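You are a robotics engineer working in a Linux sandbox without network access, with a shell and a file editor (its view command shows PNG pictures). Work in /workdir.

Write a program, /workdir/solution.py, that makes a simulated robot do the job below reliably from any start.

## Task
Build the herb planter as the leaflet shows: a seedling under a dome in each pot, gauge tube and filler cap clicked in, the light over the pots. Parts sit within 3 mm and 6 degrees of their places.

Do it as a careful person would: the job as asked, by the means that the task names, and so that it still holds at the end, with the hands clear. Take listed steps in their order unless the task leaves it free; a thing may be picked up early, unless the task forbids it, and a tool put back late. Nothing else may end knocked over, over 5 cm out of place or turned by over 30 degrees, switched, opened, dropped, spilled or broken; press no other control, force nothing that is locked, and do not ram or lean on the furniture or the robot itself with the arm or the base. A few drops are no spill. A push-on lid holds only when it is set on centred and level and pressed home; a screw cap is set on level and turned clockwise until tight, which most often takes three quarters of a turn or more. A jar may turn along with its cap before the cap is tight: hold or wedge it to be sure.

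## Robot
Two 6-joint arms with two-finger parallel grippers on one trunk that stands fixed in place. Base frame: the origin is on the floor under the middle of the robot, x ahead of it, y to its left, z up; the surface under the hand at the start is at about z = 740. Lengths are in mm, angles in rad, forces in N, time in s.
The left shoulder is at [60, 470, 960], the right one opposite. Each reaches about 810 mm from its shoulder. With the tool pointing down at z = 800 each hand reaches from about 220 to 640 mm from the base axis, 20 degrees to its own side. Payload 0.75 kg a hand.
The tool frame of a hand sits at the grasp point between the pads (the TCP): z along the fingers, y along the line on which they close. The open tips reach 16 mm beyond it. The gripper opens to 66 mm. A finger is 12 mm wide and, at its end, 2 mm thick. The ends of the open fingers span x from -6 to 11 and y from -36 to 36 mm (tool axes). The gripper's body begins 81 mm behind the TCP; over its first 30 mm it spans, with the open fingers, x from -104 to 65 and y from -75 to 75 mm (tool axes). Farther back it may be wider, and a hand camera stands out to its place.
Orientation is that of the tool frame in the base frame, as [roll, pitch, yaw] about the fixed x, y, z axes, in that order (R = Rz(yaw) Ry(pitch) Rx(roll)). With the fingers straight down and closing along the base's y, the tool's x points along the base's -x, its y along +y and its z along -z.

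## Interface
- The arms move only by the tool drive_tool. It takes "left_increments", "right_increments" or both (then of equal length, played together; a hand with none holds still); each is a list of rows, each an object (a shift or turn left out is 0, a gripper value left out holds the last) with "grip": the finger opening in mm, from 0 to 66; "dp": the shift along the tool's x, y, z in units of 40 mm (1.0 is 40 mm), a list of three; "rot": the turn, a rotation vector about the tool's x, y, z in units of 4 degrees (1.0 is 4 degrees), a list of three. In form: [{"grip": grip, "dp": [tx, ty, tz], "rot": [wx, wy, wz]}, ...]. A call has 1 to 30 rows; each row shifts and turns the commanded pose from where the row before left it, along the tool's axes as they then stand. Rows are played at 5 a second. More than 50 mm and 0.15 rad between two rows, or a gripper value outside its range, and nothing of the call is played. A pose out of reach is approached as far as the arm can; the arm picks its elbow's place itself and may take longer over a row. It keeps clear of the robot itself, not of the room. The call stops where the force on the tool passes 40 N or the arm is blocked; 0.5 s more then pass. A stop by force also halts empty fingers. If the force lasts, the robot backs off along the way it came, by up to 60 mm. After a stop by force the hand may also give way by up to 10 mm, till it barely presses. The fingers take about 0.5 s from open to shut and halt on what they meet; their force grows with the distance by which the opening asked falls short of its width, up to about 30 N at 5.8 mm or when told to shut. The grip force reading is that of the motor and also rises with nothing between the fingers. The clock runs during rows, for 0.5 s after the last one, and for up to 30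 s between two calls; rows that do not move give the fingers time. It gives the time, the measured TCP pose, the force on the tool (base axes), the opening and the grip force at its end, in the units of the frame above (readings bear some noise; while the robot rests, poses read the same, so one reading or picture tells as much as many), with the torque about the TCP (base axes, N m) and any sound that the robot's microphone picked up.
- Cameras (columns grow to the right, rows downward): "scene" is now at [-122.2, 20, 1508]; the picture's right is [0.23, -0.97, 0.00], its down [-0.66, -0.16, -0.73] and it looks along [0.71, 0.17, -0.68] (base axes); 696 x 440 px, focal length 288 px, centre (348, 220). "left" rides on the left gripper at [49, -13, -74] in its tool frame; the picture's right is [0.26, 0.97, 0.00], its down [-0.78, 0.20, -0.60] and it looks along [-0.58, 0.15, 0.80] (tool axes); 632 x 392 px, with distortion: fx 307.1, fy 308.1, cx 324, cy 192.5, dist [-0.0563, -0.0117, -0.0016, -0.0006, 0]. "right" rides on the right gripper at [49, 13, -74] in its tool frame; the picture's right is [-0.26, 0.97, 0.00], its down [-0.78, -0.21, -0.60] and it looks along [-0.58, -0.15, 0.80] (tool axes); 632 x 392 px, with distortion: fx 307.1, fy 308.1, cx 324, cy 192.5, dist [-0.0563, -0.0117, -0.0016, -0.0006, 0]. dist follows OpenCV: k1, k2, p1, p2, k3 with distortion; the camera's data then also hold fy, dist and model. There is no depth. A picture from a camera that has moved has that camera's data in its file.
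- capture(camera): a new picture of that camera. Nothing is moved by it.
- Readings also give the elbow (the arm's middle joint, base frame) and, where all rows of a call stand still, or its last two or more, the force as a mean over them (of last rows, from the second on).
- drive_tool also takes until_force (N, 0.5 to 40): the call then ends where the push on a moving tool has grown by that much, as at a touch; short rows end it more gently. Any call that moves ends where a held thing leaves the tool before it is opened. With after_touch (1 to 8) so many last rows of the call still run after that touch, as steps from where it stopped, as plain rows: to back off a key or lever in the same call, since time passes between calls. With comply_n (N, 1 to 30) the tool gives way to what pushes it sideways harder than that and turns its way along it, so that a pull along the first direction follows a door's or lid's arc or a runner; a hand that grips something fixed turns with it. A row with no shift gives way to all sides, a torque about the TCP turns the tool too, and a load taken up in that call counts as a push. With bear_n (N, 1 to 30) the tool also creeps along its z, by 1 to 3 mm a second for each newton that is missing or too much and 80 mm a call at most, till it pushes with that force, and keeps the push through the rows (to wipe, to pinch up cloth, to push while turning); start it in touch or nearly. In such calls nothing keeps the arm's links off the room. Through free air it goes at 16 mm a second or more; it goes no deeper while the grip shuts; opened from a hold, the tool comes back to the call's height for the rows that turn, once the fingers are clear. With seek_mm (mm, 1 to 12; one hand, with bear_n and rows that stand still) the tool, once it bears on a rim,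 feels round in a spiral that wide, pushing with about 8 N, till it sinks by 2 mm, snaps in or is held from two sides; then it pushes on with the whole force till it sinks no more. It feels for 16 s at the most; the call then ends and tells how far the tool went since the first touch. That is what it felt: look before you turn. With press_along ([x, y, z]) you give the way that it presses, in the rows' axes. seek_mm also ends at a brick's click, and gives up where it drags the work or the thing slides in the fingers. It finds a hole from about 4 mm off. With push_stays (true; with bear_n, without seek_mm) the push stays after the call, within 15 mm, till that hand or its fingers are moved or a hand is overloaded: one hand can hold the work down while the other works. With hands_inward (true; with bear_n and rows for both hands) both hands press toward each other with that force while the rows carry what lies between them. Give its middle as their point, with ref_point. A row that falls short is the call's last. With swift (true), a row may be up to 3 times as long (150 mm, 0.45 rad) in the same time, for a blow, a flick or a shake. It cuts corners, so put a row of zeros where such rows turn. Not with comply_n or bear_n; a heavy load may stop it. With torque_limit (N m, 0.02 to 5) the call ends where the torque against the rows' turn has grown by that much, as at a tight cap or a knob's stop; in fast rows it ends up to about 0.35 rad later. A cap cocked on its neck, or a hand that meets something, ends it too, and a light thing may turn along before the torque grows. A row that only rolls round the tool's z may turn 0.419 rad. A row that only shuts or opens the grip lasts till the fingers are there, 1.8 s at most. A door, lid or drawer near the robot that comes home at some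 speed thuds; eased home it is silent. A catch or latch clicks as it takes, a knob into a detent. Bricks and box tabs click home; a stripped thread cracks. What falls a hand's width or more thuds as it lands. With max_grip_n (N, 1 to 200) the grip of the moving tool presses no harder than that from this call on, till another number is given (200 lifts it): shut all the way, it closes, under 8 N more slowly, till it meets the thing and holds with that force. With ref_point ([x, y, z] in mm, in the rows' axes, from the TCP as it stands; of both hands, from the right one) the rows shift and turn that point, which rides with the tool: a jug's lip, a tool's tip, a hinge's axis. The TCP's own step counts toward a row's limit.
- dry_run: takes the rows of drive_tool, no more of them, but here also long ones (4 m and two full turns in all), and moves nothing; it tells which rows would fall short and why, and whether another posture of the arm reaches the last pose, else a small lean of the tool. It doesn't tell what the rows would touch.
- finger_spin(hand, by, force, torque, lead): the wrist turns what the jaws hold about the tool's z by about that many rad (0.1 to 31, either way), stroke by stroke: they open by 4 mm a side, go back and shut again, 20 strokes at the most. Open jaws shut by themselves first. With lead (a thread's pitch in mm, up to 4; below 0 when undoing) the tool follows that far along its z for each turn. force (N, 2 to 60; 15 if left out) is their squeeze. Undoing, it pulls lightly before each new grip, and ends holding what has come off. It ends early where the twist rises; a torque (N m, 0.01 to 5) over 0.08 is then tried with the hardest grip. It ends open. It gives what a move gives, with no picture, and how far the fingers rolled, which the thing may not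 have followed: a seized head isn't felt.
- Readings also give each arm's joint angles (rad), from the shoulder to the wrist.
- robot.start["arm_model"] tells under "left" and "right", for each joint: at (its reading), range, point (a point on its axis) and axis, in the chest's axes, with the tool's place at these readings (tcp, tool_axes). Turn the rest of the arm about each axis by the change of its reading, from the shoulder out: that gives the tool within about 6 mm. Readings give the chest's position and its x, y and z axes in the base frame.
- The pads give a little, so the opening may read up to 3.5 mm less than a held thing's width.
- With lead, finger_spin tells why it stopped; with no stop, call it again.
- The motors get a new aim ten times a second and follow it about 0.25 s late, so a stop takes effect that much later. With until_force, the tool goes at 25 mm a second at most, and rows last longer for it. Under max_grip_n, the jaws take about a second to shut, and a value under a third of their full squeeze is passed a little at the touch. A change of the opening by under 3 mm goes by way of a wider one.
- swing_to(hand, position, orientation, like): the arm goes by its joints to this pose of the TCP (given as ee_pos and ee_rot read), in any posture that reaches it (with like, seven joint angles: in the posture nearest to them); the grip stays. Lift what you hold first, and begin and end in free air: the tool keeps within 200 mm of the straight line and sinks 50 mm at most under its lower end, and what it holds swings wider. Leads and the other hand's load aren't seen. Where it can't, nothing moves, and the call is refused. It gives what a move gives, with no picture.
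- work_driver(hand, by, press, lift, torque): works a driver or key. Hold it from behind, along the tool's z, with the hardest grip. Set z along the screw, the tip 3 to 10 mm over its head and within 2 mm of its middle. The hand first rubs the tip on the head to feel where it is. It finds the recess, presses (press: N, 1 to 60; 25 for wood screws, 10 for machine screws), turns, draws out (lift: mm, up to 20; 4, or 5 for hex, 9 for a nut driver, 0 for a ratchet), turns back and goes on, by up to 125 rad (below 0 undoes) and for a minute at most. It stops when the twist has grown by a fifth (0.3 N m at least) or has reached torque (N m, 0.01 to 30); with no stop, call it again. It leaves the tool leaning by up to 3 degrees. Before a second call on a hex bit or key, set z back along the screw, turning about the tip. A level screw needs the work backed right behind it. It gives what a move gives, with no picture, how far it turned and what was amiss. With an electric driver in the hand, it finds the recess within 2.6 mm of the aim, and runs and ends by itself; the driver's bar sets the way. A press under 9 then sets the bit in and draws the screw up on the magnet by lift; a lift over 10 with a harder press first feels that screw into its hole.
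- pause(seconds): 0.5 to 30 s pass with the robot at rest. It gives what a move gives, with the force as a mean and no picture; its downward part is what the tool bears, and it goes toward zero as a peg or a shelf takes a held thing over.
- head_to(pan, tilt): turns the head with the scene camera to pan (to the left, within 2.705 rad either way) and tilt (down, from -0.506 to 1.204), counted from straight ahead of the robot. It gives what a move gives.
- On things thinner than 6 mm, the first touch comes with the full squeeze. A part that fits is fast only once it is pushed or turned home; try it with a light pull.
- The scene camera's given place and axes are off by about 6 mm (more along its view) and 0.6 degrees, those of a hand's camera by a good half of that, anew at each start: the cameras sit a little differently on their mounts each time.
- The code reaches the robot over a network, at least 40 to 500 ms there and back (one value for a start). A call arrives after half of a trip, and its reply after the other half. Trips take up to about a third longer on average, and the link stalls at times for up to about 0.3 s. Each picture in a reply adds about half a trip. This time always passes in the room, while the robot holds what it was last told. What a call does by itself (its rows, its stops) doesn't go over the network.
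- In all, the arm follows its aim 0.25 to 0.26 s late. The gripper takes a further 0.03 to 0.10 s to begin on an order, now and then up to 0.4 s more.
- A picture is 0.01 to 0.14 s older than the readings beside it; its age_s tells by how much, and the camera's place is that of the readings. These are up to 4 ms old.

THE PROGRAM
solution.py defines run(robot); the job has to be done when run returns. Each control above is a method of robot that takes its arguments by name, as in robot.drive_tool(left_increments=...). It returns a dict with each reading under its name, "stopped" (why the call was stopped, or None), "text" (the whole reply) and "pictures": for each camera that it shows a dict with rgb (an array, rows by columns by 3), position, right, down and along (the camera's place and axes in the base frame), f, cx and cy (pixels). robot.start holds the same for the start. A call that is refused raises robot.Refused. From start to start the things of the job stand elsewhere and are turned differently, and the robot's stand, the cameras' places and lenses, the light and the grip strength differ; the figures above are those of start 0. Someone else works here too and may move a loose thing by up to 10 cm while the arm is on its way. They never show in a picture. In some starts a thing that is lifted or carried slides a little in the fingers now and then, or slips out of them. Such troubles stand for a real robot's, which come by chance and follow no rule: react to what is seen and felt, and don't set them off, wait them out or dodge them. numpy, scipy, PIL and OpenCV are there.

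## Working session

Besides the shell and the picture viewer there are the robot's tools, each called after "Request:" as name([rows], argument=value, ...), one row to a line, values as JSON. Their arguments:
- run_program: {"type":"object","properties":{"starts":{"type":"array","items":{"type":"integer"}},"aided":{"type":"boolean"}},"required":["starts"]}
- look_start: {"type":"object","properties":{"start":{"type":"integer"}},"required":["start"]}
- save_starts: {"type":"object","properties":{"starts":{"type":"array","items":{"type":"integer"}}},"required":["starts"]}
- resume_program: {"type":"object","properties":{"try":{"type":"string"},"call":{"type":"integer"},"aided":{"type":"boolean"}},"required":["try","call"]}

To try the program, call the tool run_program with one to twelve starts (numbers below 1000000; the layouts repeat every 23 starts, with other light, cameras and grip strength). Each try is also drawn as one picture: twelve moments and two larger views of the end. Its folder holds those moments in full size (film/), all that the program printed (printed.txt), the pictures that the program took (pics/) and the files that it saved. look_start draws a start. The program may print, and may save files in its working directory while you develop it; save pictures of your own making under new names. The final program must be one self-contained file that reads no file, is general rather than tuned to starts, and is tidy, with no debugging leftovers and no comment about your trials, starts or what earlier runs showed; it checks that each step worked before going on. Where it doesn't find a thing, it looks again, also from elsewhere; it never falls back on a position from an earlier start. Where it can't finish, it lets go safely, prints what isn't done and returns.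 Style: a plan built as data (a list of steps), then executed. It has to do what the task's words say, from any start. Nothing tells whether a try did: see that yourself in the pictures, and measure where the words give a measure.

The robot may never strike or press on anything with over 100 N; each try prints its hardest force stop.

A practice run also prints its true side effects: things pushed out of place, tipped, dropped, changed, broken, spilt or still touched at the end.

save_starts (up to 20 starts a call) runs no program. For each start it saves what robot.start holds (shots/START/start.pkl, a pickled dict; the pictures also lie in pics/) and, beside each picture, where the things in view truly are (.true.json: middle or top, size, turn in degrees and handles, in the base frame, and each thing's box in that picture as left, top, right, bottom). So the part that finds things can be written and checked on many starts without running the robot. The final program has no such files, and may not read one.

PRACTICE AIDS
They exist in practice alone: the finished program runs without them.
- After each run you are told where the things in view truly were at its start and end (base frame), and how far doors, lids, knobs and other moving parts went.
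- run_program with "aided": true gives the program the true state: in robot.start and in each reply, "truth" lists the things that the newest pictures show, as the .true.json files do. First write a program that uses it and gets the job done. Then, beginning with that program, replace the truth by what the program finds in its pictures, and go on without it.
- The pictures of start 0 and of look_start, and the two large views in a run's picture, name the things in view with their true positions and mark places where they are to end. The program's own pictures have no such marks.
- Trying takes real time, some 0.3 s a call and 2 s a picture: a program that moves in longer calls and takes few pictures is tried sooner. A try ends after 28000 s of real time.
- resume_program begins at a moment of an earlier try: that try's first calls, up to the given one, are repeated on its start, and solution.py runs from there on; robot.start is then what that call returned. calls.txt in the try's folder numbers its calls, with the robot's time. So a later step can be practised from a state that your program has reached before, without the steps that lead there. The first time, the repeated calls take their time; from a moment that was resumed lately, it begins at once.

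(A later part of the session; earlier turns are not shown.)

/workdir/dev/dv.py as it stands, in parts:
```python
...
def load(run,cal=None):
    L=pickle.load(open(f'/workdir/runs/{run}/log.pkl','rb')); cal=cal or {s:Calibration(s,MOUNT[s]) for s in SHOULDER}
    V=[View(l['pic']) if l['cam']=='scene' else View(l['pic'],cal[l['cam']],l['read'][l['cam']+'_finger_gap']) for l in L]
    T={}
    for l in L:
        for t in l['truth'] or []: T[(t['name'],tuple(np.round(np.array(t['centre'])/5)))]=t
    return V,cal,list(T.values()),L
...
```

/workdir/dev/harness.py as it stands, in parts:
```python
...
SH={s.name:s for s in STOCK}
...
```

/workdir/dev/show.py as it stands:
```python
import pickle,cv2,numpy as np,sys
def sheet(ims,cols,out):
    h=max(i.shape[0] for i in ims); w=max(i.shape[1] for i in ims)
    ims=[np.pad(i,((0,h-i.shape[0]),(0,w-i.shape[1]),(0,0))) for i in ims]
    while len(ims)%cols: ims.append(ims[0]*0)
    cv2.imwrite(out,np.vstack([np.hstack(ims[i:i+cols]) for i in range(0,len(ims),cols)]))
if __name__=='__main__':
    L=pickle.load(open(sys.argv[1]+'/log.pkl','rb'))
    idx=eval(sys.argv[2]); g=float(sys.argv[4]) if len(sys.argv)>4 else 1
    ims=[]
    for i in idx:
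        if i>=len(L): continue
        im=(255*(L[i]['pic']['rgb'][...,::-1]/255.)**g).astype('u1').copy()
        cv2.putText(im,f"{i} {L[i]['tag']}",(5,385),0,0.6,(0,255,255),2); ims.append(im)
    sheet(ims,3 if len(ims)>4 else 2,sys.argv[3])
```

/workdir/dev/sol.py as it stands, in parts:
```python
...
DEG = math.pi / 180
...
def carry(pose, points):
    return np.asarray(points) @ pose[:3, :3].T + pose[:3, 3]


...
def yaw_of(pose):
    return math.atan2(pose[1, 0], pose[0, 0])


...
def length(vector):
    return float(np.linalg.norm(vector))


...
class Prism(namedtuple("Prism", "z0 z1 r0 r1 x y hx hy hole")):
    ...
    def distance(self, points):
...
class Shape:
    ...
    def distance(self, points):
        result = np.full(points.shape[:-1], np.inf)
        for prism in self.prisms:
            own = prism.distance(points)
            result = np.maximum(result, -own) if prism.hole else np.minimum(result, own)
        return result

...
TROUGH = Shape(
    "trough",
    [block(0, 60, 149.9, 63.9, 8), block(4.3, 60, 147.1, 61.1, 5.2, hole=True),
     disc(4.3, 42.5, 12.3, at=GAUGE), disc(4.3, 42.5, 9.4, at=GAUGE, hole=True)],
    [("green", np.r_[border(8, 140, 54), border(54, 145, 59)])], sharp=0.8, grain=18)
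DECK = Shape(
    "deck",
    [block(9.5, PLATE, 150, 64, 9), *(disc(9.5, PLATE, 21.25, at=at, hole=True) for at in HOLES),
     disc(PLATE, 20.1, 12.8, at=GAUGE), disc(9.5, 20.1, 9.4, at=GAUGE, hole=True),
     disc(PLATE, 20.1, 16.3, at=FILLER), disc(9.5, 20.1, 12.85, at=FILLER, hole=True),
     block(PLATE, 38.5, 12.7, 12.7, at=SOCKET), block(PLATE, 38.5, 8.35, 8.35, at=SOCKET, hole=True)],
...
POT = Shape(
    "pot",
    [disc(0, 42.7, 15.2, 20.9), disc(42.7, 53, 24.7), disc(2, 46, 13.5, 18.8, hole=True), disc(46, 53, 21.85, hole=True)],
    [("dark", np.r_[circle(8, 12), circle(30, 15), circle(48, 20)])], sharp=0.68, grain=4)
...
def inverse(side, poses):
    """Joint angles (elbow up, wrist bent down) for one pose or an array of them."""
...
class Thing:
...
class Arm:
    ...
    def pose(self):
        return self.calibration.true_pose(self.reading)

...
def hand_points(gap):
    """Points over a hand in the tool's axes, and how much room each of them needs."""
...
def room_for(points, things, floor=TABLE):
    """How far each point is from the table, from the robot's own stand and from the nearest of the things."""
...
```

```bash
cd /workdir/dev; cat harness.py ed.py sm.sh tr.sh vs.py sv.py build.py
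```

```text
import os; os.environ['OMP_NUM_THREADS']=os.environ['OPENBLAS_NUM_THREADS']='1'
import sys,pickle,time,glob; sys.path.insert(0,'/workdir/dev')
import sol; from sol import *
np.set_printoptions(suppress=True,linewidth=200,precision=1)
def draw(view,things,scene,z=1.5):
    im=view.rgb[...,::-1].copy(); m=view.layer('open'); im[(m==0)&(cv2.dilate(m,np.ones((3,3)))>0)]=(255,0,255)
    im=cv2.resize(im,None,fx=z,fy=z,interpolation=cv2.INTER_CUBIC)
    for t in things:
        o=Outline(view,t,scene)
        if not len(o.points): continue
        o.measure(2); ok=(o.strength>0)&(abs(o.misses())<1.1)
        for u,k in zip((view.project(carry(t.pose,o.points))+.5)*z-.5,ok):
            cv2.circle(im,tuple(np.rint(u*8).astype(int).tolist()),8,(0,255,255) if k else (0,0,255),-1,cv2.LINE_AA,3)
    return im
CMD={}
class Rec:
    def __init__(s,robot,n=0):
        s.r=robot; s.start=robot.start; s.Refused=robot.Refused; s.n=n; s.truth={}; s.last=robot.start; s.file=open('trace.txt','w',buffering=1); s.pic=0; s.raw=[]
    def log(s,*a): print(*a,file=s.file)
    def __getattr__(s,name):
        def call(**kw):
            d=getattr(s.r,name)(**kw); s.n+=1
            if name=='capture':
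                s.pic=s.n; s.truth=d.get('truth'); s.log(s.n,'capture',kw['camera'])
            else:
                s.last=d; s.raw.append((s.n,name,kw,{k:v for k,v in d.items() if k not in ('pictures','truth')},CMD.get('c'))); side=kw.get('hand') or ('left' if 'left_increments' in kw else 'right'); rows=kw.get(side+'_increments',[])
                extra=[l for l in d['text'].split('\n') if not l.startswith(('left_','right_','clock','chest','head pan')) and 'joints allow' not in l]
                s.log(s.n,'%.0fs'%d['clock'],side[0],len(rows),{k:(np.round(v,2).tolist()) for k,v in kw.items() if not k.endswith('increments') and k!='hand'} or '',np.array(d[side+'_ee_pos']),'F',np.array(d[side+'_contact_force']),'gap',d[side+'_finger_gap'],d[side+'_grip_force'],' | '.join(extra))
            return d
        return call
REC=None
def log(*a): REC.log('   ',*a)
def save(b,name):
    r=b.robot; b.robot=None; b.head_poses=None
    for a in b.arms:
        a.robot=None
        if a.view: a.view.forget()
    pickle.dump((b,r.n),open(f'cp_{name}.pkl'.replace(' ','_'),'wb')); b.robot=r
    for a in b.arms: a.robot=r
    pickle.dump(r.raw,open('raw.pkl','wb')); log('CHECKPOINT',name,r.n); pass
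def begin(robot,resume=None):
    global REC
    REC=Rec(robot)
    if resume:
        b,REC.n=pickle.load(open(resume,'rb')); b.robot=REC
        for a in b.arms: a.robot=REC; a.__dict__.setdefault('clicked',False)
    else: b=Builder(REC)
    return b
FITS={}
def dump(b,view,fit,tag):
    FITS.setdefault(REC.pic,[]).append(fit.thing)
    cv2.imwrite(f'v{REC.pic:04d}.jpg',draw(view,FITS[REC.pic],b.world.things))
    layers=view.layers; view.layers={}; pickle.dump((view,[(t.shape.name,t.pose) for t in b.world.things]),open(f'v{REC.pic:04d}.pkl','wb')); view.layers=layers
    t=fit.thing; tr=[x for x in REC.truth or [] if t.shape.name.split()[-1]==x['name'].split()[-1] or (t.shape is LAMP and x['name']=='grow light')]
    e=min((t.middle-x['centre'] for x in tr),key=length,default='')
    log(tag,t.shape.name,'step',fit.step[:3]/DEG,fit.step[3:],'doubt',fit.doubt[:3]/DEG,fit.doubt[3:],'rating %.2f seen %.0f'%(fit.rating,fit.seen),'vs truth',e)
def wrap(cls,name,after):
    f=getattr(cls,name)
    def g(*a,**k):
        r=f(*a,**k); after(r,*a,**k); return r
    setattr(cls,name,g)
class B: pass
def _refit(fit,w,views,*a,**k):
    b=B(); b.world=w; dump(b,views[-1],fit,'refit')
wrap(World,'refit',_refit)
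def _review(r,w,views,*a,**k):
    cv2.imwrite(f'v{REC.pic:04d}.jpg',draw(views[-1],w.things,w.things))
    log('reviewed; lost',[t.shape.name for t in w.lost],'missing',[s.name for s in w.missing()],'not upright',[(t.shape.name,t.middle.round().tolist(),round(tilt_of(t.pose)/DEG)) for t in w.things if tilt_of(t.pose)>.1 and t.shape is not LEAFLET])
wrap(World,'review',_review)
_rev=World.review
def review(w,views,*a):
    for v in views: v.forget()
    pickle.dump((w,views,a),open(f'review{REC.pic:04d}.pkl','wb')); return _rev(w,views,*a)
World.review=review
wrap(Builder,'fit_load',lambda fit,b,arm,view,*a,**k:dump(b,view,fit,'load'))
wrap(Arm,'nudge',lambda r,arm,pose,h:log('miss',arm.miss(raised(pose,h)),turn_of(arm.pose@invert(pose))/DEG))
_drive=Arm.drive
def drive(arm,*a,**k):
    CMD['c']=arm.command; return _drive(arm,*a,**k)
Arm.drive=drive
def show_route(r):
    t=r.start@r.grasp; e=r.end@r.grasp
    log('route %.1f'%r.cost,r.thing.shape.name,r.final,r.arm.side,'tilt %.0f'%(math.acos(-r.grasp[2,2])/DEG),'q',inverse(r.arm.side,t).round(2).tolist(),inverse(r.arm.side,e).round(2).tolist())
SH={s.name:s for s in STOCK}
def _shape(n): return SH[n]
Shape.__reduce__=lambda s:(_shape,(s.name,))
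SH['footprint']=FOOTPRINT
sol.log,sol.dump,sol.show_route=log,dump,show_route

def _seated(r,w,views,step,thing,*a):
    log('verdict',step.name,'rating %.2f'%r[0],r[1])
wrap(World,'fit_seated',_seated)
_bf=sol.best_fit
def best_fit(thing,views,scene,spread,anchor=None):
    fit=_bf(thing,views,scene,spread,anchor); who=sys._getframe(1).f_code.co_name
    if who in ('fit_seated','fit_lean'):
        b=B(); b.world=B(); b.world.things=scene; dump(b,views[-1],fit,who)
    return fit
sol.best_fit=best_fit
_work=Builder.work
class Stop(Exception): pass
UNTIL=[None]
def work(b,move,*a):
    name=a[0].name if a else move.__name__
    if name in b.world.built: return True
    r=_work(b,move,*a)
    if r: save(b,name)
    else: log('FAILED',name); print('FAILED',name)
    if name==UNTIL[0]: raise Stop
    return r
Builder.work=work
def finish(b,site=False,until=None):
    UNTIL[0]=until
    try:
        if site: b.work(b.site_trough)
        b.build()
    except Stop: pass
    b.work(b.withdraw); print('undone',b.undone(),'cpu %.0f'%time.process_time())
def whole(robot,until=None):
    b=begin(robot)
    if b.work(b.survey): finish(b,True,until)
def resume(robot,run,name,until=None):
    finish(begin(robot,glob.glob(f'/workdir/runs/{run}*/cp_{name}.pkl')[0]),name=='survey',until)
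import fcntl,ctypes,gc
_survey=World.survey
def survey(w,overview,views):
    files=[open(f'/tmp/survey{k}.lock','w') for k in range(3)]; got=None
    with open('/tmp/surveyq.lock','w') as q:
        fcntl.flock(q,fcntl.LOCK_EX)
        while got is None:
            for f in files:
                try: fcntl.flock(f,fcntl.LOCK_EX|fcntl.LOCK_NB); got=f; break
                except OSError: pass
            else:
                import select; select.select([],[],[],1.0)
    try: return _survey(w,overview,views)
    finally:
        for v in [overview,*views]: v.forget()
        gc.collect(); ctypes.CDLL('libc.so.6').malloc_trim(0)
        for f in files: f.close()
World.survey=survey
def sub(p,*pairs):
    p='/workdir/dev/src/'+p; s=open(p).read()
    for a,b in zip(pairs[::2],pairs[1::2]):
        assert s.count(a)==1,(p,a,s.count(a)); s=s.replace(a,b)
    open(p,'w').write(s)
def cut(p,a,b,new):
    p='/workdir/dev/src/'+p; s=open(p).read(); i=s.index(a); j=s.index(b,i) if b else len(s)
    open(p,'w').write(s[:i]+new+s[j:])
#!/bin/bash
# sm.sh RUN : short summary of each start of a run
for d in /workdir/runs/$1*; do echo "== $(basename $d) $(grep -E '^[0-9]+ [0-9]+s' $d/trace.txt | tail -1 | cut -d' ' -f1,2) $(tail -1 $d/printed.txt | cut -c1-150)"
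awk '/^[0-9]/{n=$1} /CHECKPOINT/{last=$2$3; if (t>1) printf "  [%s touches %d]\n", last, t; t=0} /touched/{t++} /TROUBLE|FAILED|reviewed|stopped|False$|heard: [^s]/{print "  " n, "after " last ":", $0}' $d/trace.txt | tr -s ' ' | cut -c1-${2:-220}; done
#!/bin/bash
# tr.sh RUN from to
f=$(ls -d /workdir/runs/$1*|head -1)/trace.txt
awk -v a=$2 -v b=$3 '/^[0-9]/{n=$1} n>=a&&n<=b' $f | sed 's/stops so far: [0-9]*, the hardest at [0-9]* N//; s/(the readings are from after the stop)//; s/press_along/pa/' | awk '/^    miss/{printf " %s",$0; next}{printf "\n%s",$0}END{print ""}' | tr -s ' ' | cut -c1-${4:-330}
import sys,cv2,glob
from show import sheet
run=glob.glob(f'/workdir/runs/{sys.argv[1]}*')[0]
ims=[]
for n in sys.argv[2:]:
    im=cv2.imread(f'{run}/v{int(n):04d}.jpg'); im=cv2.resize(im,None,fx=.78,fy=.78,interpolation=cv2.INTER_AREA) if len(sys.argv)>4 else im; cv2.putText(im,n,(5,20),0,.7,(0,255,0),2); ims.append(im)
sheet(ims,2 if len(ims)>2 else 1,'/tmp/v.png')
from dv import *
import json
from PIL import Image
def pic(f):
    p=json.load(open(f[:-4]+'.json')); p['rgb']=np.array(Image.open(f).convert('RGB')); return p
def load_run(run):
    fs=sorted(glob.glob(f'/workdir/runs/{run}/pics/*.png'),key=lambda f:int(f.split('/')[-1].split('_')[0]))
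    fs=[f for f in fs if not f.split('/')[-1].startswith('000')][:19]
    cal={s:Calibration(s,MOUNT[s]) for s in SHOULDER}
    V=[View(pic(f)) if 'scene' in f else View(pic(f),cal[f.split('_')[-1][:-4]],66.) for f in fs]
    return V,cal
def truth_of(layout):
    s=23+layout; return true_things(load(runof(s))[2])
if __name__=='__main__':
    run=sys.argv[1]; V,cal=load_run(run); S=truth_of(int(run.split('start')[1])%23); W=World()
    _r=World.refine
    def refine(w,*a):
        F=_r(w,*a); print('refine',[(f.thing.shape.name[:6],round(float(f.rating),2)) for f in F]); print(compare(w.things,S)); return F
    World.refine=refine
    W.survey(V[0],V[1:])
    for s in cal: print(s,cal[s].values[:12]/DEG,cal[s].values[12:15],step_of(invert(cal[s].given_mount)@cal[s].seen_mount)/np.repeat((DEG,1),3))
    sheet([draw(v,W.things) for v in V[1:11]],2,'/tmp/v.png')
import glob,sys
src='\n\n'.join(open(f).read().rstrip('\n')+'\n' for f in sorted(glob.glob('/workdir/dev/src/*.py')))
open('/workdir/dev/sol.py','w').write(src)
```

```bash
cd /workdir/dev; ./tr.sh 031_start5 355 395 260; ls /workdir/runs/031_start5*/ | head -80 | tr '\n' ' '
```

```text
355 782s l 7 [558.8 120.3 845.5] F [ 6.9 -4.8 -1. ] gap 66.1 0.0 
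356 capture left
 refit pot step [ 0. 0. -0.] [ 0. -0.2 0. ] doubt [0.1 0.1 0. ] [0.4 0.3 0.5] rating 0.83 seen 211 vs truth [-3.8 -0.1 -0.4]
357 784s l 6 [589.3 98.9 819.2] F [-2.6 1.8 2.7] gap 66.1 0.1 
358 786s l 7 [590.2 98.7 816.2] F [ 5.6 -2.4 0.2] gap 66.1 0.1 miss [-1. 2.2 -6.9] [0.3 0.1 0.1]
359 capture left
 refit pot step [0. 0. 0.] [0.2 0.4 0. ] doubt [0.1 0.1 0. ] [0.3 0.2 0.3] rating 0.62 seen 237 vs truth [-3.6 0.3 -0.4]
360 789s l 7 [592.4 96.9 821.8] F [ 0.5 -0.8 2.4] gap 66.1 0.0 miss [ 1. -0.1 5.7] [-0.2 -0.2 -0.1]
361 791s l 7 [592.4 95.4 803. ] F [ 1.6 -1.4 2. ] gap 66.1 0.1 miss [ 1. -1.6 3.5] [-0.2 -0.5 -0. ]
362 793s l 7 [589.2 96.9 796. ] F [-6.6 5.7 2.5] gap 66.1 0.0 miss [-2.3 0.1 -3.8] [ 0.4 0.6 -0.3]
363 795s l 7 [592.2 98.3 796.2] F [ 4.2 -2.6 0.3] gap 66.1 0.0 miss [ 1.4 1.3 -2.3] [-0.2 0.1 0.2]
364 797s l 7 [592.3 97.6 798.8] F [ 2.9 -2.7 2. ] gap 66.1 0.1 miss [0.6 0.1 0.6] [ 0. -0. 0.]
365 798s l 3 [592.2 96.5 798.7] F [ 6.3 -3.6 3.5] gap 48.4 33.0 
366 801s l 9 [593. 95.2 821.7] F [ 1. -0.7 -4.3] gap 48.4 33.2 
367 806s l 20 [267.2 35.9 898.9] F [ 0.7 0.7 16.5] gap 48.4 33.2 
368 capture left
 load pot step [-0.4 5.7 0.1] [-1.4 -0.1 -2.9] doubt [0.6 0.2 0.9] [0.1 0.1 0.3] rating 0.67 seen 187 vs truth [-4.5 0. 1.6]
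 refit deck step [0. 0. 0.1] [-0. -0.2 0. ] doubt [0.1 0.1 0.1] [0.2 0.2 0.2] rating 0.99 seen 160 vs truth [-3.4 -1.3 4. ]
369 809s l 7 [272. 34.4 896.4] F [ 3.2 1. 20. ] gap 48.4 33.3 
370 812s l 6 [272.1 33.3 885.2] F [ 6.3 0.8 27. ] gap 46.7 32.8 miss [11.8 -4.7 12.4] [-1.9 -0.8 1. ]
371 capture left
 load pot step [-0.4 16.1 0.2] [-9.1 0. -6.4] doubt [1.7 0.2 1.6] [0.3 0.2 0.3] rating 0.94 seen 152 vs truth [-5.3 0.5 1. ]
 refit deck step [ 0. 0. -0.] [-0.7 0.3 0. ] doubt [0.1 0.1 0.1] [0.2 0.2 0.2] rating 0.96 seen 190 vs truth [-4.1 -1. 4. ]
372 816s l 26 [263. 51.8 851. ] F [-0.4 4.7 -0.1] gap 0.0 23.8 stopped in row 12 (left hand): the held thing left the tool; the commanded pose is now the measured one
 TROUBLE the pot slipped out
373 817s l 3 [263.1 51.4 851.4] F [0. 3.7 0.4] gap 0.0 24.5 
374 819s l 10 [265.8 44.3 897. ] F [ 0.6 -0.2 -4. ] gap 0.0 23.8 
375 820s l 0 {'position': [265.8, 44.3, 912.0], 'orientation': [3.08, 0.65, 2.54]} [263.8 49.8 895.3] F [-0.4 -0.1 -3.3] gap 0.0 24.4 
376 825s l 22 [ 314.2 107. 1016.8] F [ 0.4 -2.1 2.5] gap 66.1 0.0 
377 capture left
378 829s l 16 [ 221.2 107.8 1011. ] F [ 3.4 -6.6 1.8] gap 66.1 0.0 
379 capture left
380 833s l 16 [ 203.8 16.1 1016.1] F [ 0.2 -1.7 2.6] gap 66.1 0.0 
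381 capture left
 fit_seated pot step [-0.1 -1.3 0. ] [-0.6 -0.7 1.5] doubt [1. 1.1 2. ] [0.9 0.8 0.5] rating 0.61 seen 385 vs truth [ 6.9 -9.9 -32. ]
 verdict pot 2 rating 0.61 True
 fit_seated pot step [-1.1 0.3 -0. ] [ 1. 0.3 -3.6] doubt [0.9 1.2 2. ] [0.9 0.8 0.6] rating 0.56 seen 164 vs truth [ 52.5 -129.5 -26.1]
 verdict pot 4 rating 0.56 False
 reviewed; lost [] missing [] not upright [('pot', [284.0, 291.0, 766.0], 77), ('pot', [311.0, 62.0, 826.0], 78)]
 route 4.8 pot True left tilt 16 q [0.66, 1.09, 0.87, 0.84, 1.87, 0.9] [1.1, 0.44, 1.79, 0.11, 0.65, -0.32]
382 840s l 9 [317.7 56.2 907.3] F [ 0.9 -1.6 2.9] gap 66.1 0.1 
383 capture left
 refit pot step [ 0. 0. -0.1] [-0.3 0.2 0. ] doubt [0.1 0.1 0.4] [0.2 0.3 0.5] rating 1.07 seen 103 vs truth [-3.5 -1.4 -0.5]
384 844s l 14 [342.3 70. 877.5] F [-6.9 4.2 2.2] gap 66.1 0.1 
385 846s l 7 [347.3 70.5 877.3] F [-7.8 5.7 1.5] gap 66.1 0.1 miss [ 2. 1.4 -1.4] [-0.4 0.3 0.3]
386 capture left
 refit pot step [ 0. 0. -0.1] [1.2 1. 0. ] doubt [0.1 0.1 0.4] [0.3 0.3 0.4] rating 0.79 seen 217 vs truth [-2.3 -0.4 -0.5]
387 848s l 6 [345.8 70.1 872.4] F [-6.3 4.9 2.1] gap 66.1 0.1 miss [-0.7 0. 0.7] [ 0. 0. -0.1]
388 850s l 7 [346.5 71.2 834.3] F [-9.2 7. 2.7] gap 66.1 0.0 miss [-0. 1. 0.2] [0.1 0.2 0.3]
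389 852s l 3 [347.9 70.3 833.5] F [ 1.9 -1.2 2.9] gap 48.1 32.9 
390 854s l 9 [343.9 61.7 870.2] F [ 3.3 -1.4 -3.2] gap 48.1 32.5 
391 860s l 28 [276.1 36.8 905.9] F [ 4.2 -2. 17.3] gap 48.1 33.3 
392 capture left
 load pot step [-0.4 3.2 0. ] [-0.7 0.3 -0.7] doubt [0.5 0.2 1. ] [0.1 0.1 0.3] rating 0.71 seen 220 vs truth [-2.3 -0.1 0.4]
 refit deck step [ 0. 0. -0.] [ 0.7 -0.6 0. ] doubt [0.1 0.1 0.1] [0.2 0.4 0.4] rating 0.83 seen 110 vs truth [-3.4 -0.6 4. ]
393 863s l 6 [276.8 34.8 905.5] F [ 4.4 -1.6 20.5] gap 48.1 33.1 
394 865s l 6 [277.1 32.9 904.6] F [ 5.7 0.7 31.5] gap 48.4 33.2 miss [15.4 -7.7 22. ] [-2.9 -1.7 1.3]
395 capture left
 load pot step [-0.3 12. 0. ] [-2.9 0.3 -0.5] doubt [0.6 0.2 0.9] [0.1 0.1 0.3] rating 0.72 seen 214 vs truth [-3. -0.4 0.3]
 refit deck step [0. 0. 0.] [0. 0. 0.] doubt [0.1 0.1 0.2] [0.2 0.3 0.3] rating 0.75 seen 81 vs truth [-3.4 -0.6 4. ]
calls.txt cp_deck.pkl cp_filler_cap.pkl cp_float.pkl cp_gauge_tube.pkl cp_pot_1.pkl cp_site_trough.pkl cp_survey.pkl cp_withdraw.pkl film film.png pics printed.txt raw.pkl review0267.pkl review0274.pkl review0313.pkl review0320.pkl review0327.pkl review0334.pkl review0340.pkl review0347.pkl review0381.pkl review0405.pkl review0454.pkl review0461.pkl review0468.pkl review0475.pkl review0481.pkl review0488.pkl review0494.pkl review0501.pkl review0507.pkl review0514.pkl review0521.pkl review0528.pkl review0534.pkl review0541.pkl review0547.pkl review0554.pkl review0560.pkl review0567.pkl review0574.pkl solution.py trace.txt v0044.jpg v0044.pkl v0047.jpg v0047.pkl v0053.jpg v0053.pkl v0061.jpg v0061.pkl v0064.jpg v0064.pkl v0075.jpg v0075.pkl v0077.jpg v0077.pkl v0080.jpg v0080.pkl v0087.jpg v0087.pkl v0090.jpg v0090.pkl v0098.jpg v0098.pkl v0101.jpg v0101.pkl v0104.jpg v0104.pkl v0110.jpg v0110.pkl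 v0113.jpg v0113.pkl v0123.jpg v0123.pkl v0125.jpg v0125.pkl v0128.jpg 
```

```bash
cd /workdir/dev; cat src/20_shapes.py src/50_search.py
```

```text
# ---------------------------------------------------------------- solid models

class Prism(namedtuple("Prism", "z0 z1 r0 r1 x y hx hy hole")):
    """An upright rectangle of half sides hx, hy, grown by a radius that runs from r0 to r1."""

    def distance(self, points):
        z = points[..., 2]
        qx, qy = np.abs(points[..., 0] - self.x) - self.hx, np.abs(points[..., 1] - self.y) - self.hy
        side = np.hypot(np.maximum(qx, 0), np.maximum(qy, 0)) + np.minimum(np.maximum(qx, qy), 0)
        side -= self.r0 + (self.r1 - self.r0) * np.clip((z - self.z0) / (self.z1 - self.z0), 0, 1)
        if self.hole:
            return np.maximum(side, self.z0 - z)
        end = np.maximum(self.z0 - z, z - self.z1)
        return np.hypot(np.maximum(side, 0), np.maximum(end, 0)) + np.minimum(np.maximum(side, end), 0)

    def ring(self, z, radius):
        """Points round the outline at one height, with the stretch of edge that each stands for."""
        spacing = float(np.clip((max(self.hx, self.hy) + radius) / 8, 2.0, 7.0))
        points, spans = [], []
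        for k, (sx, sy) in enumerate(((1, 1), (-1, 1), (-1, -1), (1, -1))):
            corner = np.array([self.x + sx * self.hx, self.y + sy * self.hy])
            count = round(radius * math.pi / 2 / spacing)
            for angle in (k + (np.arange(count) + 0.5) / max(count, 1)) * math.pi / 2:
                out = np.array([math.cos(angle), math.sin(angle)])
                points.append(corner + radius * out)
                spans.append(np.array([-out[1], out[0]]) * radius * math.pi / 2 / count)
            out = np.array([math.cos((k + 1) * math.pi / 2), math.sin((k + 1) * math.pi / 2)])
            side = np.array([-out[1], out[0]]) * 2 * (self.hy if k % 2 else self.hx)
            count = round(length(side) / spacing)
            for share in (np.arange(count) + 0.5) / max(count, 1):
                points.append(corner + radius * out + share * side)
                spans.append(side / count)
        return np.c_[points, np.full(len(points), z)], np.c_[spans, np.zeros(len(spans))]

    def sides(self, eye):
        """Points on the upright edges, or on the contour lines, as seen from the eye."""
        height = self.z1 - self.z0
        count = max(1, round(height / 4))
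        shares = (np.arange(count)[:, None] + 0.5) / count
        signs = ((1, 1), (-1, 1), (-1, -1), (1, -1)) if self.hx or self.hy else ((0, 0),)
        for sx, sy in signs:
            corner = np.array([self.x + sx * self.hx, self.y + sy * self.hy])
            outs = [np.zeros(2)]
            if self.r1:
                way = eye[:2] - corner
                ratio = (self.r0 + (self.r1 - self.r0) * (eye[2] - self.z0) / height) / max(length(way), 1e-6)
                angles = [math.atan2(way[1], way[0]) + s * math.acos(ratio) for s in (1, -1) if abs(ratio) < 1]
                outs = [np.array([math.cos(a), math.sin(a)]) for a in angles]
            for out in outs:
                if out[0] * sx >= 0 and out[1] * sy >= 0:
                    line = np.r_[(self.r1 - self.r0) * out, height]
                    yield np.r_[corner + self.r0 * out, self.z0] + shares * line, np.tile(line / count, (count, 1))


def disc(z0, z1, r0, r1=None, at=(0, 0), hole=False):
    return Prism(z0, z1, r0, r0 if r1 is None else r1, *at, 0, 0, hole)


def block(z0, z1, hx, hy, corner=0, at=(0, 0), hole=False):
    return Prism(z0, z1, corner, corner, *at, hx - corner, hy - corner, hole)


class Shape:
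    """A part, standing on z = 0: prisms added or cut out in turn, and marks of known colour.

    sharp is the share of its edges that pictures show, grain the step of a search for it, and period
    the turn in degrees after which it looks the same. Hidden prisms are obstacles without clear edges.
    """

    def __init__(self, name, prisms, marks, sharp=0.87, grain=3.0, period=360, clear=False, hidden=(), lines=()):
        self.name, self.drawn, self.prisms = name, list(prisms), list(prisms) + list(hidden)
        self.sharp, self.grain, self.period, self.clear = sharp, grain, period * DEG, clear
        self.marks = [(colour, np.array(points, float)) for colour, points in marks]
        solids = [p for p in self.prisms if not p.hole]
        reach = np.array([[p.hx + max(p.r0, p.r1), p.hy + max(p.r0, p.r1)] for p in solids])
        middles = np.array([[p.x, p.y] for p in solids])
        self.low = np.r_[(middles - reach).min(0), min(p.z0 for p in solids)]
        self.high = np.r_[(middles + reach).max(0), max(p.z1 for p in solids)]
        self.middle = (self.low + self.high) / 2
        self.radius = length(self.high - self.middle)
        self.round = not any(p.hx or p.hy or p.x or p.y for p in self.drawn)
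        rings = [p.ring(z, r) for p in self.drawn for z, r in ((p.z0, p.r0), (p.z1, p.r1))]
        rings += [disc(0, 1, r).ring(z, r) for z, r in lines]
        points, spans = (np.vstack(part) for part in zip(*rings))
        keep = np.zeros(len(points), bool)
        keep[np.unique(points.round(1), axis=0, return_index=True)[1]] = True
        keep &= np.abs(self.distance(points)) < 0.3
        self.ring_points, self.ring_spans = points[keep], spans[keep]

    def distance(self, points):
        result = np.full(points.shape[:-1], np.inf)
        for prism in self.prisms:
            own = prism.distance(points)
            result = np.maximum(result, -own) if prism.hole else np.minimum(result, own)
        return result

    def blocks(self, points, eye, depth=0.3):
        """Which of the points the shape hides from the eye, all in its own frame."""
        ways = eye - points
        spans = np.linalg.norm(ways, axis=1)
        ways = ways / spans[:, None] + 1e-9
        a, b = (self.low - points) / ways, (self.high - points) / ways
        gone, end = np.maximum(np.minimum(a, b).max(1), 0), np.minimum(np.maximum(a, b).min(1), spans)
        hidden, live, least = np.zeros(len(points), bool), np.flatnonzero(gone < end), 0.7
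        while len(live):
            gap = self.distance(points[live] + gone[live, None] * ways[live])
            hidden[live[gap < -depth]] = True
            gone[live] += np.maximum(gap, least)
            live, least = live[(gap >= -depth) & (gone[live] < end[live])], least * 1.15
        return hidden

    def edges(self, eye):
        """Points on the edges that the shape shows to the eye, and the stretch of edge at each."""
        parts = [(self.ring_points, self.ring_spans)] + [side for p in self.drawn for side in p.sides(eye)]
        points, spans = (np.vstack(part) for part in zip(*parts))
        if self.clear:
            return points, spans
        shown = ~self.blocks(points, eye) & (self.distance(points) < 0.3)
        return points[shown], spans[shown]

    def skin(self):
        """Points spread over the surface, for collision checks."""
        rings = []
        for p in (p for p in self.prisms if not p.hole):
            for share in np.linspace(0, 1, 2 + int((p.z1 - p.z0) / 18)):
                rings.append(p.ring(p.z0 + share * (p.z1 - p.z0), p.r0 + share * (p.r1 - p.r0))[0][::3])
        return np.vstack(rings)

    def stances(self):
        """The attitudes in which the shape can rest on a table, standing first."""
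        angles = np.arange(0, 361) * 0.5 * DEG
        ways = np.array([np.sin(angles), 0 * angles, -np.cos(angles)])
        depths = (self.skin @ ways).max(0)
        heights = depths - self.skin.mean(0) @ ways
        resting = np.flatnonzero(heights == ndimage.minimum_filter1d(heights, 25, mode="mirror"))
        return [frame((-self.middle[2] * ways[0, i], 0, depths[i])) @ turned(y=angles[i]) for i in resting]


def circle(z, radius, count=6, at=(0, 0)):
    angles = np.arange(count) * 2 * math.pi / count
    return np.c_[at[0] + radius * np.cos(angles), at[1] + radius * np.sin(angles), np.full(count, z)]


def border(z, hx, hy):
    return block(0, 1, hx, hy).ring(z, 0)[0][::5]
# ---------------------------------------------------------------- searching pictures

class Template:
    """A thing's edges and colour marks in one view, to be tried at many poses near its own."""

    def __init__(self, view, thing, area=None, scene=(), most=60):
        self.view, self.shape, self.pose = view, thing.shape, thing.pose
        self.area, self.most = view.layer("open") if area is None else area, most
        self.others = [other for other in scene if other is not thing and not other.shape.clear]
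        self.marks = [(colour, carry(thing.pose, marks)) for colour, marks in thing.shape.marks]
        self.weight = view.weight(thing.middle)

    def edges(self):
        """Points spread evenly over the edges in the picture, and twice the angle of each one's normal."""
        view = self.view
        points, spans = self.shape.edges(carry(invert(self.pose), view.eye))
        points, spans = carry(self.pose, points), spans @ self.pose[:3, :3].T
        along = (view.project(points + 0.1 * spans) - view.project(points)) * 10
        stretch = np.minimum(np.linalg.norm(along, axis=1), 40) + 1e-9
        for other in self.others:
            stretch[other.hides(points, view.eye)] = 1e-9
        picks = np.searchsorted(np.cumsum(stretch), (np.arange(self.most) + 0.5) / self.most * stretch.sum())
        angles = 2 * np.arctan2(along[picks, 0], -along[picks, 1])
        return points[picks], np.c_[np.cos(angles), np.sin(angles)].astype(np.float32)

    def pixels(self, points, moves):
        poses = (invert(self.view.pose) @ moves).astype(np.float32)
        return self.view.pixels(points.astype(np.float32) @ poses[:, :3, :3].transpose(0, 2, 1) + poses[:, None, :3, 3])

    def edge_score(self, moves, blur):
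        """For each move, the agreement of the edges in view, and the share that is in view."""
        points, normals = self.edges
        pixels = self.pixels(points, moves)
        shown = self.view.look_up(self.area, pixels)
        agreement = (self.view.look_up(blur, pixels) * normals).sum(2) * (max(1.0, 0.6 * blur) / 127)
        return self.weight * np.array([(np.maximum(agreement, -0.1) * shown).mean(1), shown.mean(1)])

    def colour_score(self, moves):
        total = np.zeros((2, len(moves)))
        for colour, points in self.marks:
            pixels = self.pixels(points, moves)
            shown = self.view.look_up(self.area, pixels)
            match = self.view.look_up(colour.removeprefix("not "), pixels) / 255
            total += [((1 - match if colour.startswith("not ") else match) * shown).mean(1), shown.mean(1)]
        return self.weight * total / max(len(self.marks), 1)


def share(score):
    return score[0] / (score[1] + 0.06)


def likeness(templates, moves, blur):
    return share(sum(t.edge_score(moves, blur) for t in templates)) + share(sum(t.colour_score(moves) for t in templates))


def climb(score, spread, rounds, count):
    """The best step that sampling finds, drawing ever closer round the best samples."""
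    random, spread = np.random.default_rng(0), np.asarray(spread, float)
    middle, scatter = np.zeros(len(spread)), np.eye(len(spread))
    best = middle
    for index in range(rounds):
        draws = middle + random.normal(size=(count, len(spread))) @ np.linalg.cholesky(scatter).T
        draws[0] = best
        leaders = draws[np.argsort(-score(draws * spread, index / rounds))[:max(6, count // 12)]]
        scatter = 0.3 * scatter + 0.7 * (leaders - middle).T @ (leaders - middle) / len(leaders)
        middle, best = leaders.mean(0), leaders[0]
    return best * spread


def snap(fit, views, spread, areas=None, scene=()):
    """Moves a fit's thing to where it looks most like the pictures, within about the spread."""
    thing, free = fit.thing, np.flatnonzero(spread)
    templates = [Template(view, thing, areas and areas[view], scene) for view in views if view.faces(thing)]
    if not templates:
        return 0.0
    anchor = fit.anchor @ motion(fit.step)

    def moves(steps):
        return anchor @ motions(steps @ np.eye(6)[free]) @ invert(anchor)

    def score(steps, progress):
        return likeness(templates, moves(steps), 3.0 if progress < 0.5 else 1.0) - 0.004 * ((steps / spread[free]) ** 2).sum(1)

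    best = moves(climb(score, spread[free], 8, 50 * len(free))[None])
    fit.step[:] = step_of(invert(fit.anchor) @ best[0] @ anchor)
    fit.update()
    return float(likeness(templates, best, 1.0)[0])


def best_fit(thing, views, scene, spread, anchor=None):
    """Fits a thing from many starts within about the spread, as like edges side by side can trap a single fit."""
    guess, random, fits = thing.pose, np.random.default_rng(0), []
    stray = spread * (spread > np.repeat((0.4 * DEG, 1.2), 3))

    def merit(fit):
        return fit.rating - 0.01 * ((fit.step / spread) ** 2).sum()

    for index in range(20 if stray.any() else 1):
        thing.pose = guess
        fit = Fit(thing, spread, anchor)
        if index in (1, 2):
            snap(fit, views, 0.5 * index * stray, scene=scene)
        elif index:
            fit.step[:] = max(fits, key=merit).step + random.normal(size=6) * stray * random.uniform(0.1, 0.6)
            fit.update()
        adjust(views, [fit], scene, (6, 4, 3, 2, 2))
        fits.append(fit)
        if index > 7 and max(fits, key=merit).rating > 1:
            break
    fit = max(fits, key=merit)
    fit.update()
    return fit


def scan(shape, stance, views, areas, spots, count):
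    """The poses, in one stance and at one of the spots each, where the shape looks most like the pictures."""
    standing = abs(stance[2, 2]) > 0.99
    period = shape.period if stance is shape.stances[0] else 2 * math.pi
    yaws = [0.0] if standing and shape.round else np.arange(-period / 2, period / 2, 1.4 * shape.grain / shape.radius)
    scores = np.zeros((len(yaws), len(spots)))
    tiles = np.unique(np.floor(spots[:, :2] / (50 * shape.grain)), axis=0, return_inverse=True)[1].ravel()
    for members in (np.flatnonzero(tiles == tile) for tile in range(tiles.max() + 1)):
        middle = spots[members].mean(0)
        moves = motions(np.c_[np.zeros((len(members), 3)), spots[members] - middle])
        worth = {view: view.look_up(areas[view], view.project(spots[members] + 20 * UP)).mean() * view.weight(middle) for view in views}
        seeing = sorted((view for view in views if worth[view]), key=worth.get)[-6:]
        for index, yaw in enumerate(yaws if seeing else ()):
            templates = [Template(view, Thing(shape, upright(*middle, yaw) @ stance), areas[view], most=36) for view in seeing]
            colour = share(sum(template.colour_score(moves) for template in templates))
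            likely = colour > 0.5
            if likely.any():
                edges = sum(template.edge_score(moves[likely], 1.0 if shape.grain < 5 else 3.0) for template in templates)
                scores[index, members[likely]] = np.minimum(colour[likely], 0.85) + share(edges)
    best, poses = scores.max(0), []
    while len(poses) < count and best.max() > 0:
        index = best.argmax()
        poses.append(upright(*spots[index], yaws[scores[:, index].argmax()]) @ stance)
        best[np.linalg.norm(spots - spots[index], axis=1) < 4 * shape.grain] = 0
    return poses


def find_mount(views):
    """Finds where the camera sits on its hand from the fingers' outlines, which all its pictures share."""
    calibration, blend = views[0].calibration, copy.copy(views[0])
    blend.rgb = np.mean([view.rgb for view in views], 0).astype(np.uint8)
    blend.calibration, blend.given, blend.layers = None, calibration.given_mount, {}
    blend.update()
    fingers, spread = Thing(Fingers(blend.gap), np.eye(4)), np.r_[[0.3 * DEG] * 3, 3.0, 3.0, 6.0]
    fit = Fit(fingers, spread, blend.pose)
    template = Template(blend, fingers)

    def score(steps, progress):
        moves = blend.pose @ motions(np.c_[0 * steps, steps]) @ invert(blend.pose)
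        return template.edge_score(moves, 7.0 if progress < 0.5 else 3.0)[0]

    fit.step[3:] = climb(score, 1.3 * spread[3:], 8, 400)
    fit.update()
    adjust([blend], [fit], (), (8, 5, 3, 2, 2))
    if fit.support > 0.6:
        calibration.seen_mount = invert(fingers.pose) @ calibration.given_mount
    for view in views:
        view.forget()
        view.update()
    return fit.support


def align(views, things):
    """Finds an arm's errors roughly, so that its pictures agree with the things already known."""
    calibration = views[0].calibration
    templates = {view: [Template(view, thing, scene=things, most=50) for thing in things if view.faces(thing)] for view in views}
    slopes = {view: calibration.slopes(view.reading, view.pose) * Calibration.SPREAD for view in views}
    # The errors turn the hand by degrees, but shift its fingertips by millimetres only.
    shifts = np.vstack([(adjoint(invert(view.tool)) @ slopes[view])[3:] for view in views]) / (5.0 * math.sqrt(len(views)))
    root = np.linalg.cholesky(np.linalg.inv(np.eye(shifts.shape[1]) + shifts.T @ shifts))
    slopes = {view: adjoint(invert(view.pose)) @ slopes[view] @ root for view in views}
    modes = np.linalg.svd(np.vstack([np.repeat((300, 1), 3)[:, None] * own for own in slopes.values()]))[2][:4].T
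    spread = np.r_[[1.4] * 4, 13.0, 10.0]

    def score(steps, progress):
        total = -0.02 * ((steps / spread) ** 2).sum(1)
        for view, group in templates.items():
            moves = view.pose @ np.linalg.inv(motions(steps[:, :4] @ (slopes[view] @ modes).T)) @ invert(view.pose)
            moves[:, :2, 3] += steps[:, 4:]
            for template in group:
                matched, shown = template.colour_score(moves)
                total += matched - 0.6 * shown + template.edge_score(moves, 7.0 if progress < 0.6 else 3.0)[0]
        return total

    best = climb(score, spread, 12, 250)
    calibration.values += Calibration.SPREAD * (root @ modes @ best[:4])
    for view in views:
        view.update()
    return best[4:]
```

```bash
cd /workdir/dev; cat > t53.py <<'E'
from harness import *
import harness
run='/workdir/runs/031_start5'
run=glob.glob(run+'*')[0]
b,n=pickle.load(open(run+'/cp_pot_1.pkl','rb'))
print(n)
view,things=pickle.load(open(run+'/v0368.pkl','rb'))
T=view.tool
print(T.round(2)); print(inverse('left',view.reading))
pts,needs=hand_points(48)
P=carry(T,pts)
print('min x',P[P[:,0].argmin()],'min z',P[P[:,2].argmin()])
things=[Thing(SH[n],p) for n,p in things]
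for t in things:
    d=t.distance(P); 
    if d.min()<40: print(t.shape.name,t.middle,d.min(),pts[d.argmin()])
print([ (t.shape.name,t.pose[:3,3],yaw_of(t.pose)/DEG) for t in things if t.shape in (DECK,TROUGH)])
pot=[t for t in things if t.shape is POT]; pot=min(pot,key=lambda t:length(t.middle-T[:3,3])); print(pot.pose)
sk=carry(pot.pose,POT.skin); print(sk.min(0),sk.max(0))
print(room_for(P,[]).min(), P[room_for(P,[]).argmin()])
E
python t53.py; python vs.py 031_start5 368 371 392 395
```

```text
226
[[ -0.8   0.5   0.4 268. ]
 [  0.5   0.8  -0.2  38.8]
 [ -0.4   0.   -0.9 896.7]
 [  0.    0.    0.    1. ]]
[ 1.2  0.3  1.8 -0.4  0.7  0.9]
min x [ 137.3   79.2 1094.1] min z [251.9  18.4 878.7]
pot [266.5  40.  869.6] -0.6406403589314209 [  0. -24.   4.]
[('trough', array([283.6,   2.7, 740. ]), -91.89585045469512), ('deck', array([283.6,   2.7, 792. ]), -91.89585045469512)]
[[  0.8   0.5   0.1 264.8]
 [ -0.5   0.8  -0.1  41.4]
 [ -0.1   0.    1.  843.2]
 [  0.    0.    0.    1. ]]
[242.8  14.2 842. ] [292.6  63.7 898.1]
48.840999316023044 [239.4  17.5 893.8]
```

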